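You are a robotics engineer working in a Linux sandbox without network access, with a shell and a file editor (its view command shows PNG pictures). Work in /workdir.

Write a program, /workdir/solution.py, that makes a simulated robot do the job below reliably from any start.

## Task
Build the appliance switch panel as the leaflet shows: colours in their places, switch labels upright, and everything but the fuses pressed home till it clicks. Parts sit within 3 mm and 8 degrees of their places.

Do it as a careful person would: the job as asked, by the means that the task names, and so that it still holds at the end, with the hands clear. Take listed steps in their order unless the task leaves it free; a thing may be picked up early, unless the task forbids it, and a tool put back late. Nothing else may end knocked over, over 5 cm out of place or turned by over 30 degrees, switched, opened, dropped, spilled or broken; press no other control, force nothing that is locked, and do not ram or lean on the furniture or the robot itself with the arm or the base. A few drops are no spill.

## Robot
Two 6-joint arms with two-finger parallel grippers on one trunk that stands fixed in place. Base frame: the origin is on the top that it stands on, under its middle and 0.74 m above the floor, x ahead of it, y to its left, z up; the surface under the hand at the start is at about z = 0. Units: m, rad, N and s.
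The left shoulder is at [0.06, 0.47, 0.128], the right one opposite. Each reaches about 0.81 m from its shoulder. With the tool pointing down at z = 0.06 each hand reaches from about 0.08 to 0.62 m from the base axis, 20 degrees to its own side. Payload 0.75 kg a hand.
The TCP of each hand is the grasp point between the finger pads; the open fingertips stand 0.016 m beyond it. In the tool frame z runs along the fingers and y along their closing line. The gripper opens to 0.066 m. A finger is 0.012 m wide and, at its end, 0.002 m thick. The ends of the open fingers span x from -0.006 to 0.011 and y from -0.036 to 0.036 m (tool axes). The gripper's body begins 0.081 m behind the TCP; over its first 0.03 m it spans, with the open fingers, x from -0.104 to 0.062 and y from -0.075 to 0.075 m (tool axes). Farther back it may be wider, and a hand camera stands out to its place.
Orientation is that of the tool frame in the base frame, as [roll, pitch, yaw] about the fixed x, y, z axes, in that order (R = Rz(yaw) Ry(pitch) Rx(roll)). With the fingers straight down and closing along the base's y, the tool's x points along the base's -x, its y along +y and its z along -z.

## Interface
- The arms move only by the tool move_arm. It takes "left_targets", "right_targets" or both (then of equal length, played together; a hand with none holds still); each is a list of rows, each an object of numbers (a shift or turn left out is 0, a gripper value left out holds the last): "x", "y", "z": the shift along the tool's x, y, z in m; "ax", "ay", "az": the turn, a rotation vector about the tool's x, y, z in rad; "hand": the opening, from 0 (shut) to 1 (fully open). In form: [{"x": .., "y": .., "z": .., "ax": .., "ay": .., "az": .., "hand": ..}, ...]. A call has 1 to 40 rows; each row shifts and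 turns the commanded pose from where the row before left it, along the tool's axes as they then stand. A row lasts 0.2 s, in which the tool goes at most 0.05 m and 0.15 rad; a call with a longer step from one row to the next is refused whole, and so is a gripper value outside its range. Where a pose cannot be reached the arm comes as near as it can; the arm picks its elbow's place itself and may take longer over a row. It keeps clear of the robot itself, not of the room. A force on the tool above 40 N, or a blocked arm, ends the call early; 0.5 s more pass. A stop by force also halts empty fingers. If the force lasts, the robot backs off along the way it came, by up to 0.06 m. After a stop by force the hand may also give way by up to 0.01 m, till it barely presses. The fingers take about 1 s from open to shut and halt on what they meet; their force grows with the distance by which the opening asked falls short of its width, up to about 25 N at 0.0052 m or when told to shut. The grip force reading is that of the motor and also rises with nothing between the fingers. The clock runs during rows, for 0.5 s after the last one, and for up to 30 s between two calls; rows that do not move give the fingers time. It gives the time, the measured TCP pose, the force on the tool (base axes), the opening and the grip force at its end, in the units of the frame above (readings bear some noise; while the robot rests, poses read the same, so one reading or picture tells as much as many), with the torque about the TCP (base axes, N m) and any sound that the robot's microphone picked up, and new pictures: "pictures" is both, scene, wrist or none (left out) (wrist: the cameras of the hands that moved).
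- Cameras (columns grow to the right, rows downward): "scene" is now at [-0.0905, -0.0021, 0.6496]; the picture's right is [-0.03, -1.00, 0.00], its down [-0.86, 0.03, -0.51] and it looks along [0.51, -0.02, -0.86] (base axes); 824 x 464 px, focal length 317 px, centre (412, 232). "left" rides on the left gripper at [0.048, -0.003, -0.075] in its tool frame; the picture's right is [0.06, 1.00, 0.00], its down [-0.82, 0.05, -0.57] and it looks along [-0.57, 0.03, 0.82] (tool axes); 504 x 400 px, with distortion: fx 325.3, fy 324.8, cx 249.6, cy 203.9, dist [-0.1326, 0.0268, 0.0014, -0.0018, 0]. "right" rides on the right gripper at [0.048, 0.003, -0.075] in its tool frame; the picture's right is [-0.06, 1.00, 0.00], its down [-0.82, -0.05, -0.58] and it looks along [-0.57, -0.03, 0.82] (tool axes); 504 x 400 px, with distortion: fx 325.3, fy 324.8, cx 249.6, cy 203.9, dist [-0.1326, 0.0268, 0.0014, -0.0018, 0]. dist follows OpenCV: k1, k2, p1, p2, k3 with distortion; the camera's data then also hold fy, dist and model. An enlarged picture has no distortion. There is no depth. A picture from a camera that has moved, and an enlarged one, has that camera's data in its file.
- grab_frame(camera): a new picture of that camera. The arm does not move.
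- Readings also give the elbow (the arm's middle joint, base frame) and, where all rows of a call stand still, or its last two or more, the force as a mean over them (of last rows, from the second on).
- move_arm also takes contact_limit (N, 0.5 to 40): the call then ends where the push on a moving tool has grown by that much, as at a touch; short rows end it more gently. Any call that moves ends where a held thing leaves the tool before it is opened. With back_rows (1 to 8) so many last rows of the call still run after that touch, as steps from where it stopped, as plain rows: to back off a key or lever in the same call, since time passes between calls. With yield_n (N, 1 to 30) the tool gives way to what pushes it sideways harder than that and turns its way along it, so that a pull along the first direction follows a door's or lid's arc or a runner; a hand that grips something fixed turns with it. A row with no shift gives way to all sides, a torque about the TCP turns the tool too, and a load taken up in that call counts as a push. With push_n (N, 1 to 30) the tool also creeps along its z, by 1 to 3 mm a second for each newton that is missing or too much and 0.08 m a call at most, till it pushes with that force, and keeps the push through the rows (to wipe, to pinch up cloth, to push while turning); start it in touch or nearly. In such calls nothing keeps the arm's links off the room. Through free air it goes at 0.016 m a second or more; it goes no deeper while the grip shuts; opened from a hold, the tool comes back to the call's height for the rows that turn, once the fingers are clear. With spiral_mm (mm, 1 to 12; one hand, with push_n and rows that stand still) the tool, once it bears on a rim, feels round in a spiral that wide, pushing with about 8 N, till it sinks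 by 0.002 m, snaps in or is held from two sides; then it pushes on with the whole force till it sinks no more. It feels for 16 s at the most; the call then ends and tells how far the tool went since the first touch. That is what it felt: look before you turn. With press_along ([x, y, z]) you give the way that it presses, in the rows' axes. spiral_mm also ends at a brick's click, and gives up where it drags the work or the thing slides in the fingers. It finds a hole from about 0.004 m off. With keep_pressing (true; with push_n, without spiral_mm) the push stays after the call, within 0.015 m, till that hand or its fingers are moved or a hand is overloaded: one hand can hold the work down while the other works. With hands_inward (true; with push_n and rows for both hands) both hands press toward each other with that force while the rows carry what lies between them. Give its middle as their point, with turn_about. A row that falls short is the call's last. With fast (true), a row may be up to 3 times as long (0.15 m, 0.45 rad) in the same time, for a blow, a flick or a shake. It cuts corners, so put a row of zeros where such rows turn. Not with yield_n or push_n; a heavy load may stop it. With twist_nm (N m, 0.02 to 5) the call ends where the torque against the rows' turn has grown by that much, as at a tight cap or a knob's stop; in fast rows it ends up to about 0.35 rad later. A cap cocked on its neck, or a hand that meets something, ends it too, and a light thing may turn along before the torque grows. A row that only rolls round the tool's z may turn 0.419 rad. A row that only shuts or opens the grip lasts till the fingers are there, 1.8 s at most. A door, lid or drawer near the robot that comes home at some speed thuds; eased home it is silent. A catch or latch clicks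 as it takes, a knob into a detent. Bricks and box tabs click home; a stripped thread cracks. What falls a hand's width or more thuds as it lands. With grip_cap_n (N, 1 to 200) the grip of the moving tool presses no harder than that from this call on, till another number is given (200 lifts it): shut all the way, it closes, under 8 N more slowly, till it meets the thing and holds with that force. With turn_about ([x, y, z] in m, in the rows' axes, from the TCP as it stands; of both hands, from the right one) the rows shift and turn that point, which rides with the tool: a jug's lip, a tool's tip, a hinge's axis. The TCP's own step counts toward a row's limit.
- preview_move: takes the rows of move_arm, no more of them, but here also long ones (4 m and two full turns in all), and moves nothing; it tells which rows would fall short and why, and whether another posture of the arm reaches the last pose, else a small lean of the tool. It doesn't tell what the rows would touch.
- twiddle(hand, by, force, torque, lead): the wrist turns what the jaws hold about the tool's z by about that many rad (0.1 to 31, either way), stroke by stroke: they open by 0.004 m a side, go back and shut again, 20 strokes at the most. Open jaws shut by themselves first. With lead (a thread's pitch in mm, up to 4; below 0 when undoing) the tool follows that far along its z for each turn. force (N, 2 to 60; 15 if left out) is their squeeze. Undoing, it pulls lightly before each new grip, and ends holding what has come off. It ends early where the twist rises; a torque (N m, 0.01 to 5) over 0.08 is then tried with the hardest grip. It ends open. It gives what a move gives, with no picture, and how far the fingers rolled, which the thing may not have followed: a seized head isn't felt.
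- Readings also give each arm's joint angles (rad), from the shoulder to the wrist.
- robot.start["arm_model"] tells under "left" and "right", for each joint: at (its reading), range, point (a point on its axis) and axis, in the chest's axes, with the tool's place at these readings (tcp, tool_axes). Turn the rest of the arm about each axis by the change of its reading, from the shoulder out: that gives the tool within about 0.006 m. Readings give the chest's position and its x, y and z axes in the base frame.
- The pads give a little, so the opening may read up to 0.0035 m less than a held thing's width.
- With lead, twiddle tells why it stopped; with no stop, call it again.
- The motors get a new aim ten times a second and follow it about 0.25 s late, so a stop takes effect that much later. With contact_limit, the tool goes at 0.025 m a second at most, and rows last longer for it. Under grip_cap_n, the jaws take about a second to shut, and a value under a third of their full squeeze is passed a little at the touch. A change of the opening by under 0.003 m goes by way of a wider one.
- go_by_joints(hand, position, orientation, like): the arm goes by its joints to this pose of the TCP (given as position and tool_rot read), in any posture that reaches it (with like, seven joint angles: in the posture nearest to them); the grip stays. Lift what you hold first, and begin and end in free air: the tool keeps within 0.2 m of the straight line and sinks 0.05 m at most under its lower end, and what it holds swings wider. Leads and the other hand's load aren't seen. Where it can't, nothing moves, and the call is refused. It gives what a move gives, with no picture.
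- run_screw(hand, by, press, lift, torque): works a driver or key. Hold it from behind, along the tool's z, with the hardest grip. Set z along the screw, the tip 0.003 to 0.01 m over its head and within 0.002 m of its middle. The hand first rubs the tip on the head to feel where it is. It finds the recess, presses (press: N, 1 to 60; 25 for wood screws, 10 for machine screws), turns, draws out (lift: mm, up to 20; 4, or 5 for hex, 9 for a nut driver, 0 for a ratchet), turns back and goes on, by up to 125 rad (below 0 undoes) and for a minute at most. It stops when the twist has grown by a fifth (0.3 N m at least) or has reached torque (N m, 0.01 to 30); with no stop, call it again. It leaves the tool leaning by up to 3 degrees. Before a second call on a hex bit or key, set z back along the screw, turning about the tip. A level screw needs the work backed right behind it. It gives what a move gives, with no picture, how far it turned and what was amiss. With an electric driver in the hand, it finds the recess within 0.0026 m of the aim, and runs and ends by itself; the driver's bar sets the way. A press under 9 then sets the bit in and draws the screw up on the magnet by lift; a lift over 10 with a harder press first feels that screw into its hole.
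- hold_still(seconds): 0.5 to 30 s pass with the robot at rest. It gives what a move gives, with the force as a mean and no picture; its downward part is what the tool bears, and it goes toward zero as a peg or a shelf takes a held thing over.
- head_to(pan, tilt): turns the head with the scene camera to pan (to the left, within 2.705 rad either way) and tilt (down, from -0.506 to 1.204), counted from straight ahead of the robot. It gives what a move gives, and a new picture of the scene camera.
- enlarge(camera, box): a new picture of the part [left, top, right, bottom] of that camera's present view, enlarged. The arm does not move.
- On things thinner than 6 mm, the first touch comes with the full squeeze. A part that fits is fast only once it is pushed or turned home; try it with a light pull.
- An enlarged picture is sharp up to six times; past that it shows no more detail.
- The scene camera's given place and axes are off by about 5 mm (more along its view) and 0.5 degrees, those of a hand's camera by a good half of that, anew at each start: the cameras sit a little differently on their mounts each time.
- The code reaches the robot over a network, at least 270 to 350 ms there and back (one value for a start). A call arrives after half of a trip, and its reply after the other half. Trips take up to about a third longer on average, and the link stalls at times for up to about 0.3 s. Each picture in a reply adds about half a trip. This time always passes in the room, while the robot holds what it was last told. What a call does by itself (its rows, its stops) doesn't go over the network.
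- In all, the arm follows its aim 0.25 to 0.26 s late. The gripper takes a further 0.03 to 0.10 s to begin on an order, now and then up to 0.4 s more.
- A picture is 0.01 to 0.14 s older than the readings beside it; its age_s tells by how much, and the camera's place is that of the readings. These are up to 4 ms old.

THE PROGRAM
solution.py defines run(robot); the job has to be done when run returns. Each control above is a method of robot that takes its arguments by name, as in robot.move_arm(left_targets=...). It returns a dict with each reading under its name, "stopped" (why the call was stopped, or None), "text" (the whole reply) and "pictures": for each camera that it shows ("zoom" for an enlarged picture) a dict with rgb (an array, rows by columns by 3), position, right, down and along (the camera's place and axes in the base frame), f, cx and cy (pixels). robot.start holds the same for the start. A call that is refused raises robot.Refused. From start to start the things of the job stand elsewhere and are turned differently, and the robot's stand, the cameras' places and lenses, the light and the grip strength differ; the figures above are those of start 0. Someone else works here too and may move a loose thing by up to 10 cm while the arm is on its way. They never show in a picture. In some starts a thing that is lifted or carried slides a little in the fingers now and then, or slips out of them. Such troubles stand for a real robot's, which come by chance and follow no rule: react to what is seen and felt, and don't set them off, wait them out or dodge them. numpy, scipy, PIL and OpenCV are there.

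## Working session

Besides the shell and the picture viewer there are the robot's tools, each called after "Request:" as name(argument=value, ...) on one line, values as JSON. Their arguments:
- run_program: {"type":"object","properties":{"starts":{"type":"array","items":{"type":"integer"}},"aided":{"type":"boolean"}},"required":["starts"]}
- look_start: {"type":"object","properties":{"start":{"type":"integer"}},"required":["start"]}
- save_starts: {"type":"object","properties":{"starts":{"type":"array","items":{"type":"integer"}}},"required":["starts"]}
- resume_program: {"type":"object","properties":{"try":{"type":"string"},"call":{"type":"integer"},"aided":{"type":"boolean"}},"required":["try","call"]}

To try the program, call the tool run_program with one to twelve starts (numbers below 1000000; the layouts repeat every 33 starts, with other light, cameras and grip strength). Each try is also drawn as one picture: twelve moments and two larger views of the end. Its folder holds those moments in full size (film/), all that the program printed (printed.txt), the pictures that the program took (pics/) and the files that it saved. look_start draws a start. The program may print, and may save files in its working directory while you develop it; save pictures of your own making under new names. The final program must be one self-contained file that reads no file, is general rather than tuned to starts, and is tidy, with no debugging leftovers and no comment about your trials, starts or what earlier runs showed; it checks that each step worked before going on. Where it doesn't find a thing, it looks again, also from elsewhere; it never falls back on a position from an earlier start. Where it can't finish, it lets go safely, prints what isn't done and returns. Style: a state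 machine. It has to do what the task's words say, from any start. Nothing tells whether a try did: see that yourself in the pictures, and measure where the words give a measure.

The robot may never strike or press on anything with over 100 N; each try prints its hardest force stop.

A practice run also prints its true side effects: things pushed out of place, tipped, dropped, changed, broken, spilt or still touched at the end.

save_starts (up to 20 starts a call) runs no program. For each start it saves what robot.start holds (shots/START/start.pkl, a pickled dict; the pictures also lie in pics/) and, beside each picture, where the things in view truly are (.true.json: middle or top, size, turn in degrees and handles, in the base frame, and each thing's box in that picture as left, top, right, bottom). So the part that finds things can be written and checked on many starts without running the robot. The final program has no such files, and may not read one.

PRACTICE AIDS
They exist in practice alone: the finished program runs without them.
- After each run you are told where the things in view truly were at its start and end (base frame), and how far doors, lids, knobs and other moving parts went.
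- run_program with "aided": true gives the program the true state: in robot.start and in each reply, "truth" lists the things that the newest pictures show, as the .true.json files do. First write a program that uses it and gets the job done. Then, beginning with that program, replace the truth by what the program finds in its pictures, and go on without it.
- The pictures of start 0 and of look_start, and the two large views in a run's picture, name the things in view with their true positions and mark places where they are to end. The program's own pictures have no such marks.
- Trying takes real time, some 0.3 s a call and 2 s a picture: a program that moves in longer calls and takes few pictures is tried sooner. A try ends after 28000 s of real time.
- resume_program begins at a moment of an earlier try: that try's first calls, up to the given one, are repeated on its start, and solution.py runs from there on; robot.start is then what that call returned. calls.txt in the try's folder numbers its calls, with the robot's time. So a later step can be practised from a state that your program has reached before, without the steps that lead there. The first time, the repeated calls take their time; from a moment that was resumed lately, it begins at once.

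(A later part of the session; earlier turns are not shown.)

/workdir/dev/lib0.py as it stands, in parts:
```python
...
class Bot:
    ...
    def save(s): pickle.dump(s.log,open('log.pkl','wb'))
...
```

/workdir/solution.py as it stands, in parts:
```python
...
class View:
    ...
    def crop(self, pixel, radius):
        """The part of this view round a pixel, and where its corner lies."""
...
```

Request:
run_program(starts=[92,53,54,57])

```text
start 92: the program ran to its end; ended at 2118 s after 987 calls; force stops 0; side effects: none; picture: runs/043_start92/film.png
truly, at the start (base frame, m): brown fuse middle [0.365, -0.062, 0.019], turned -119.0 degrees; black fuse middle [0.276, -0.498, 0.019], turned 0.0 degrees; brown fuse middle [0.337, -0.165, 0.019], turned -128.0 degrees; red fuse middle [0.417, -0.5, 0.019], turned 177.0 degrees; fuse yoke middle [0.265, 0.085, 0.018], turned -90.0 degrees; fuse cover middle [0.085, -0.138, 0.007], turned -63.0 degrees; switch yoke middle [0.185, 0.085, 0.018], turned -90.0 degrees; switch cover middle [0.061, -0.326, 0.007], turned -160.0 degrees; orange oven switch middle [0.501, 0.159, 0.02], turned 165.0 degrees; orange fuse barrel middle [0.29, 0.222, 0.021], turned -104.0 degrees; fuse cap middle [0.316, -0.542, 0.01], turned -26.0 degrees; blue fridge switch middle [0.216, 0.238, 0.02], turned -68.0 degrees; blue fuse barrel middle [0.323, -0.028, 0.021], turned -1.0 degrees; fuse cap middle [0.438, -0.175, 0.01], turned -169.0 degrees; green washer switch middle [0.397, 0.109, 0.02], turned 89.0 degrees; green fuse barrel middle [0.24, 0.31, 0.021], turned 158.0 degrees
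truly, at the end (base frame, m): black fuse middle [0.277, -0.135, 0.072], turned 55.0 degrees; brown fuse middle [0.277, -0.164, 0.072], turned 116.0 degrees; red fuse middle [0.277, -0.195, 0.072], turned -143.0 degrees; fuse yoke middle [0.277, -0.15, 0.056], turned -90.0 degrees; fuse cover middle [0.277, -0.15, 0.059], turned -90.0 degrees; switch yoke middle [0.203, -0.15, 0.056], turned -90.0 degrees; switch cover middle [0.203, -0.15, 0.059], turned -90.0 degrees; orange oven switch middle [0.203, -0.105, 0.058], turned -90.0 degrees; fuse cap middle [0.277, -0.105, 0.086], turned 45.0 degrees; blue fridge switch middle [0.203, -0.135, 0.058], turned -90.0 degrees; blue fuse barrel middle [0.277, -0.135, 0.059], turned -12.0 degrees; fuse cap middle [0.277, -0.135, 0.084], turned -143.0 degrees; green washer switch middle [0.203, -0.165, 0.058], turned -90.0 degrees; green fuse barrel middle [0.277, -0.165, 0.059], turned 56.0 degrees; fuse cap middle [0.277, -0.195, 0.084], turned -108.0 degrees; yellow hood switch middle [0.203, -0.195, 0.058], turned -90.0 degrees
The panel is built.

start 53: the program ran to its end; ended at 2191 s after 964 calls; force stops 0; side effects: none; picture: runs/043_start53/film.png
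truly, at the start (base frame, m): brown fuse middle [0.343, -0.45, 0.019], turned 3.0 degrees; black fuse middle [0.479, -0.182, 0.019], turned 98.0 degrees; brown fuse middle [0.216, -0.392, 0.019], turned -63.0 degrees; red fuse middle [0.502, -0.543, 0.019], turned 48.0 degrees; fuse yoke middle [0.365, 0.135, 0.018], turned -90.0 degrees; fuse cover middle [0.416, -0.561, 0.007], turned 117.0 degrees; switch yoke middle [0.285, 0.135, 0.018], turned -90.0 degrees; switch cover middle [0.259, -0.307, 0.007], turned 10.0 degrees; orange oven switch middle [0.55, -0.013, 0.02], turned -90.0 degrees; orange fuse barrel middle [0.415, 0.331, 0.021], turned 119.0 degrees; fuse cap middle [0.441, -0.214, 0.01], turned 156.0 degrees; blue fridge switch middle [0.558, -0.107, 0.02], turned 7.0 degrees; blue fuse barrel middle [0.182, 0.385, 0.021], turned -56.0 degrees; fuse cap middle [0.205, -0.18, 0.01], turned 111.0 degrees; green washer switch middle [0.122, 0.008, 0.02], turned 43.0 degrees; green fuse barrel middle [0.133, 0.178, 0.021], turned 94.0 degrees
truly, at the end (base frame, m): fuse yoke middle [0.377, -0.1, 0.056], turned -90.0 degrees; fuse cover middle [0.377, -0.1, 0.059], turned -90.0 degrees; switch yoke middle [0.303, -0.1, 0.056], turned -90.0 degrees; switch cover middle [0.303, -0.1, 0.059], turned 90.0 degrees; orange oven switch middle [0.303, -0.055, 0.058], turned -90.0 degrees; orange fuse barrel middle [0.377, -0.055, 0.059], turned 75.0 degrees; fuse cap middle [0.377, -0.115, 0.084], turned 87.0 degrees; blue fridge switch middle [0.303, -0.085, 0.058], turned -90.0 degrees; blue fuse barrel middle [0.377, -0.085, 0.059], turned 91.0 degrees; fuse cap middle [0.377, -0.085, 0.084], turned 115.0 degrees; green washer switch middle [0.303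, -0.115, 0.058], turned -90.0 degrees; green fuse barrel middle [0.377, -0.115, 0.059], turned 56.0 degrees; fuse cap middle [0.377, -0.055, 0.084], turned 107.0 degrees; yellow hood switch middle [0.303, -0.145, 0.058], turned -90.0 degrees; yellow fuse barrel middle [0.377, -0.145, 0.059], turned 57.0 degrees; fuse cap middle [0.377, -0.145, 0.084], turned -35.0 degrees
The panel is built.

start 54: the program ran to its end; ended at 2107 s after 896 calls; force stops 0; side effects: none; picture: runs/043_start54/film.png
truly, at the start (base frame, m): brown fuse middle [0.5, -0.302, 0.019], turned -163.0 degrees; black fuse middle [0.043, -0.102, 0.019], turned -178.0 degrees; brown fuse middle [0.478, -0.133, 0.019], turned -128.0 degrees; red fuse middle [0.444, -0.429, 0.019], turned 144.0 degrees; fuse yoke middle [0.315, 0.185, 0.018], turned -90.0 degrees; fuse cover middle [0.319, -0.389, 0.007], turned -94.0 degrees; switch yoke middle [0.235, 0.185, 0.018], turned -90.0 degrees; switch cover middle [0.231, -0.241, 0.007], turned -82.0 degrees; orange oven switch middle [0.038, 0.117, 0.02], turned 20.0 degrees; orange fuse barrel middle [0.302, 0.301, 0.021], turned -110.0 degrees; fuse cap middle [0.202, -0.395, 0.01], turned -6.0 degrees; blue fridge switch middle [0.363, 0.385, 0.02], turned 157.0 degrees; blue fuse barrel middle [0.522, 0.271, 0.021], turned -29.0 degrees; fuse cap middle [0.077, -0.231, 0.01], turned 42.0 degrees; green washer switch middle [0.286, 0.428, 0.02], turned 123.0 degrees; green fuse barrel middle [0.281, 0.375, 0.021], turned -21.0 degrees
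truly, at the end (base frame, m): brown fuse middle [0.327, -0.065, 0.072], turned -130.0 degrees; brown fuse middle [0.327, -0.005, 0.072], turned -123.0 degrees; red fuse middle [0.327, -0.094, 0.072], turned -150.0 degrees; fuse yoke middle [0.327, -0.05, 0.056], turned -90.0 degrees; fuse cover middle [0.327, -0.05, 0.059], turned -90.0 degrees; switch yoke middle [0.253, -0.05, 0.056], turned -90.0 degrees; switch cover middle [0.253, -0.05, 0.059], turned -90.0 degrees; orange oven switch middle [0.253, -0.005, 0.058], turned -90.0 degrees; orange fuse barrel middle [0.327, -0.005, 0.059], turned -134.0 degrees; fuse cap middle [0.327, -0.065, 0.086], turned 19.0 degrees; blue fridge switch middle [0.253, -0.035, 0.058], turned -90.0 degrees; blue fuse barrel middle [0.327, -0.035, 0.059], turned -59.0 degrees; fuse cap middle [0.327, -0.095, 0.084], turned 12.0 degrees; green washer switch middle [0.253, -0.065, 0.058], turned -90.0 degrees; green fuse barrel middle [0.327, -0.065, 0.059], turned -11.0 degrees; fuse cap middle [0.327, -0.035, 0.084], turned 62.0 degrees
The panel is built.

start 57: the program ran to its end; ended at 2413 s after 887 calls; force stops 0; side effects: none; picture: runs/043_start57/film.png
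truly, at the start (base frame, m): brown fuse middle [0.255, -0.422, 0.019], turned -70.0 degrees; black fuse middle [0.498, -0.266, 0.019], turned -118.0 degrees; brown fuse middle [0.441, -0.374, 0.019], turned -80.0 degrees; red fuse middle [0.387, -0.471, 0.019], turned -98.0 degrees; fuse yoke middle [0.303, 0.135, 0.018], turned -89.0 degrees; fuse cover middle [0.31, -0.316, 0.007], turned -85.0 degrees; switch yoke middle [0.235, 0.124, 0.018], turned -90.0 degrees; switch cover middle [0.102, -0.22, 0.007], turned -88.0 degrees; orange oven switch middle [0.431, 0.298, 0.02], turned -169.0 degrees; orange fuse barrel middle [0.171, 0.038, 0.021], turned -112.0 degrees; fuse cap middle [0.236, -0.57, 0.01], turned 142.0 degrees; blue fridge switch middle [0.489, 0.032, 0.02], turned -85.0 degrees; blue fuse barrel middle [0.526, 0.328, 0.021], turned 160.0 degrees; fuse cap middle [0.076, -0.339, 0.01], turned 91.0 degrees; green washer switch middle [0.396, 0.114, 0.02], turned 109.0 degrees; green fuse barrel middle [0.439, -0.02, 0.021], turned -103.0 degrees
truly, at the end (base frame, m): fuse cover middle [0.327, -0.1, 0.059], turned -90.0 degrees; switch cover middle [0.253, -0.1, 0.059], turned -90.0 degrees; orange oven switch middle [0.253, -0.055, 0.058], turned -90.0 degrees; orange fuse barrel middle [0.327, -0.055, 0.059], turned -129.0 degrees; fuse cap middle [0.236, -0.57, 0.01], turned 142.0 degrees; blue fridge switch middle [0.253, -0.085, 0.058], turned -90.0 degrees; blue fuse barrel middle [0.327, -0.085, 0.059], turned 108.0 degrees; fuse cap middle [0.076, -0.339, 0.01], turned 91.0 degrees; green washer switch middle [0.253, -0.115, 0.058], turned -90.0 degrees; green fuse barrel middle [0.327, -0.115, 0.059], turned -90.0 degrees;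 fuse cap middle [0.174, -0.335, 0.01], turned -15.0 degrees; yellow hood switch middle [0.253, -0.145, 0.058], turned -90.0 degrees; yellow fuse barrel middle [0.327, -0.145, 0.059], turned 88.0 degrees; fuse cap middle [0.496, -0.431, 0.01], turned -141.0 degrees; cable clip box middle [0.68, -0.66, 0.025], turned -98.0 degrees
Not done: the brown fuse for place 3.
Not done: the black cap for place 1.
Not done: the black cap for place 4.
Not done: the black cap for place 2.
Not done: the black cap for place 3.
```

```bash
cd /workdir; cmp solution.py dev/clean_043.py && echo same; python3 - <<'E'
import glob
from PIL import Image, ImageDraw
runs=sorted(glob.glob('/workdir/runs/042_*'))+sorted(glob.glob('/workdir/runs/043_*'))
S=Image.new('RGB',(5*380,2*400))
for k,r in enumerate(runs[:10]):
    zs=sorted(glob.glob(r+'/pics/*_zoom.png'),key=lambda f:int(f.split('/')[-1].split('_')[0]))
    fs=sorted(glob.glob(r+'/film/*')); im=Image.open(r+'/film.png').convert('RGB').crop((150,620,530,1000))
    ImageDraw.Draw(im).text((4,4),r.split('/')[-1],fill=(255,0,0)); S.paste(im,((k%5)*380,(k//5)*400))
S.save('/workdir/dev/m.png'); print(fs[-3:])
E
```

```text
same
['/workdir/runs/043_start92/film/09_1497s.png', '/workdir/runs/043_start92/film/10_1747s.png', '/workdir/runs/043_start92/film/11_2118s.png']
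```

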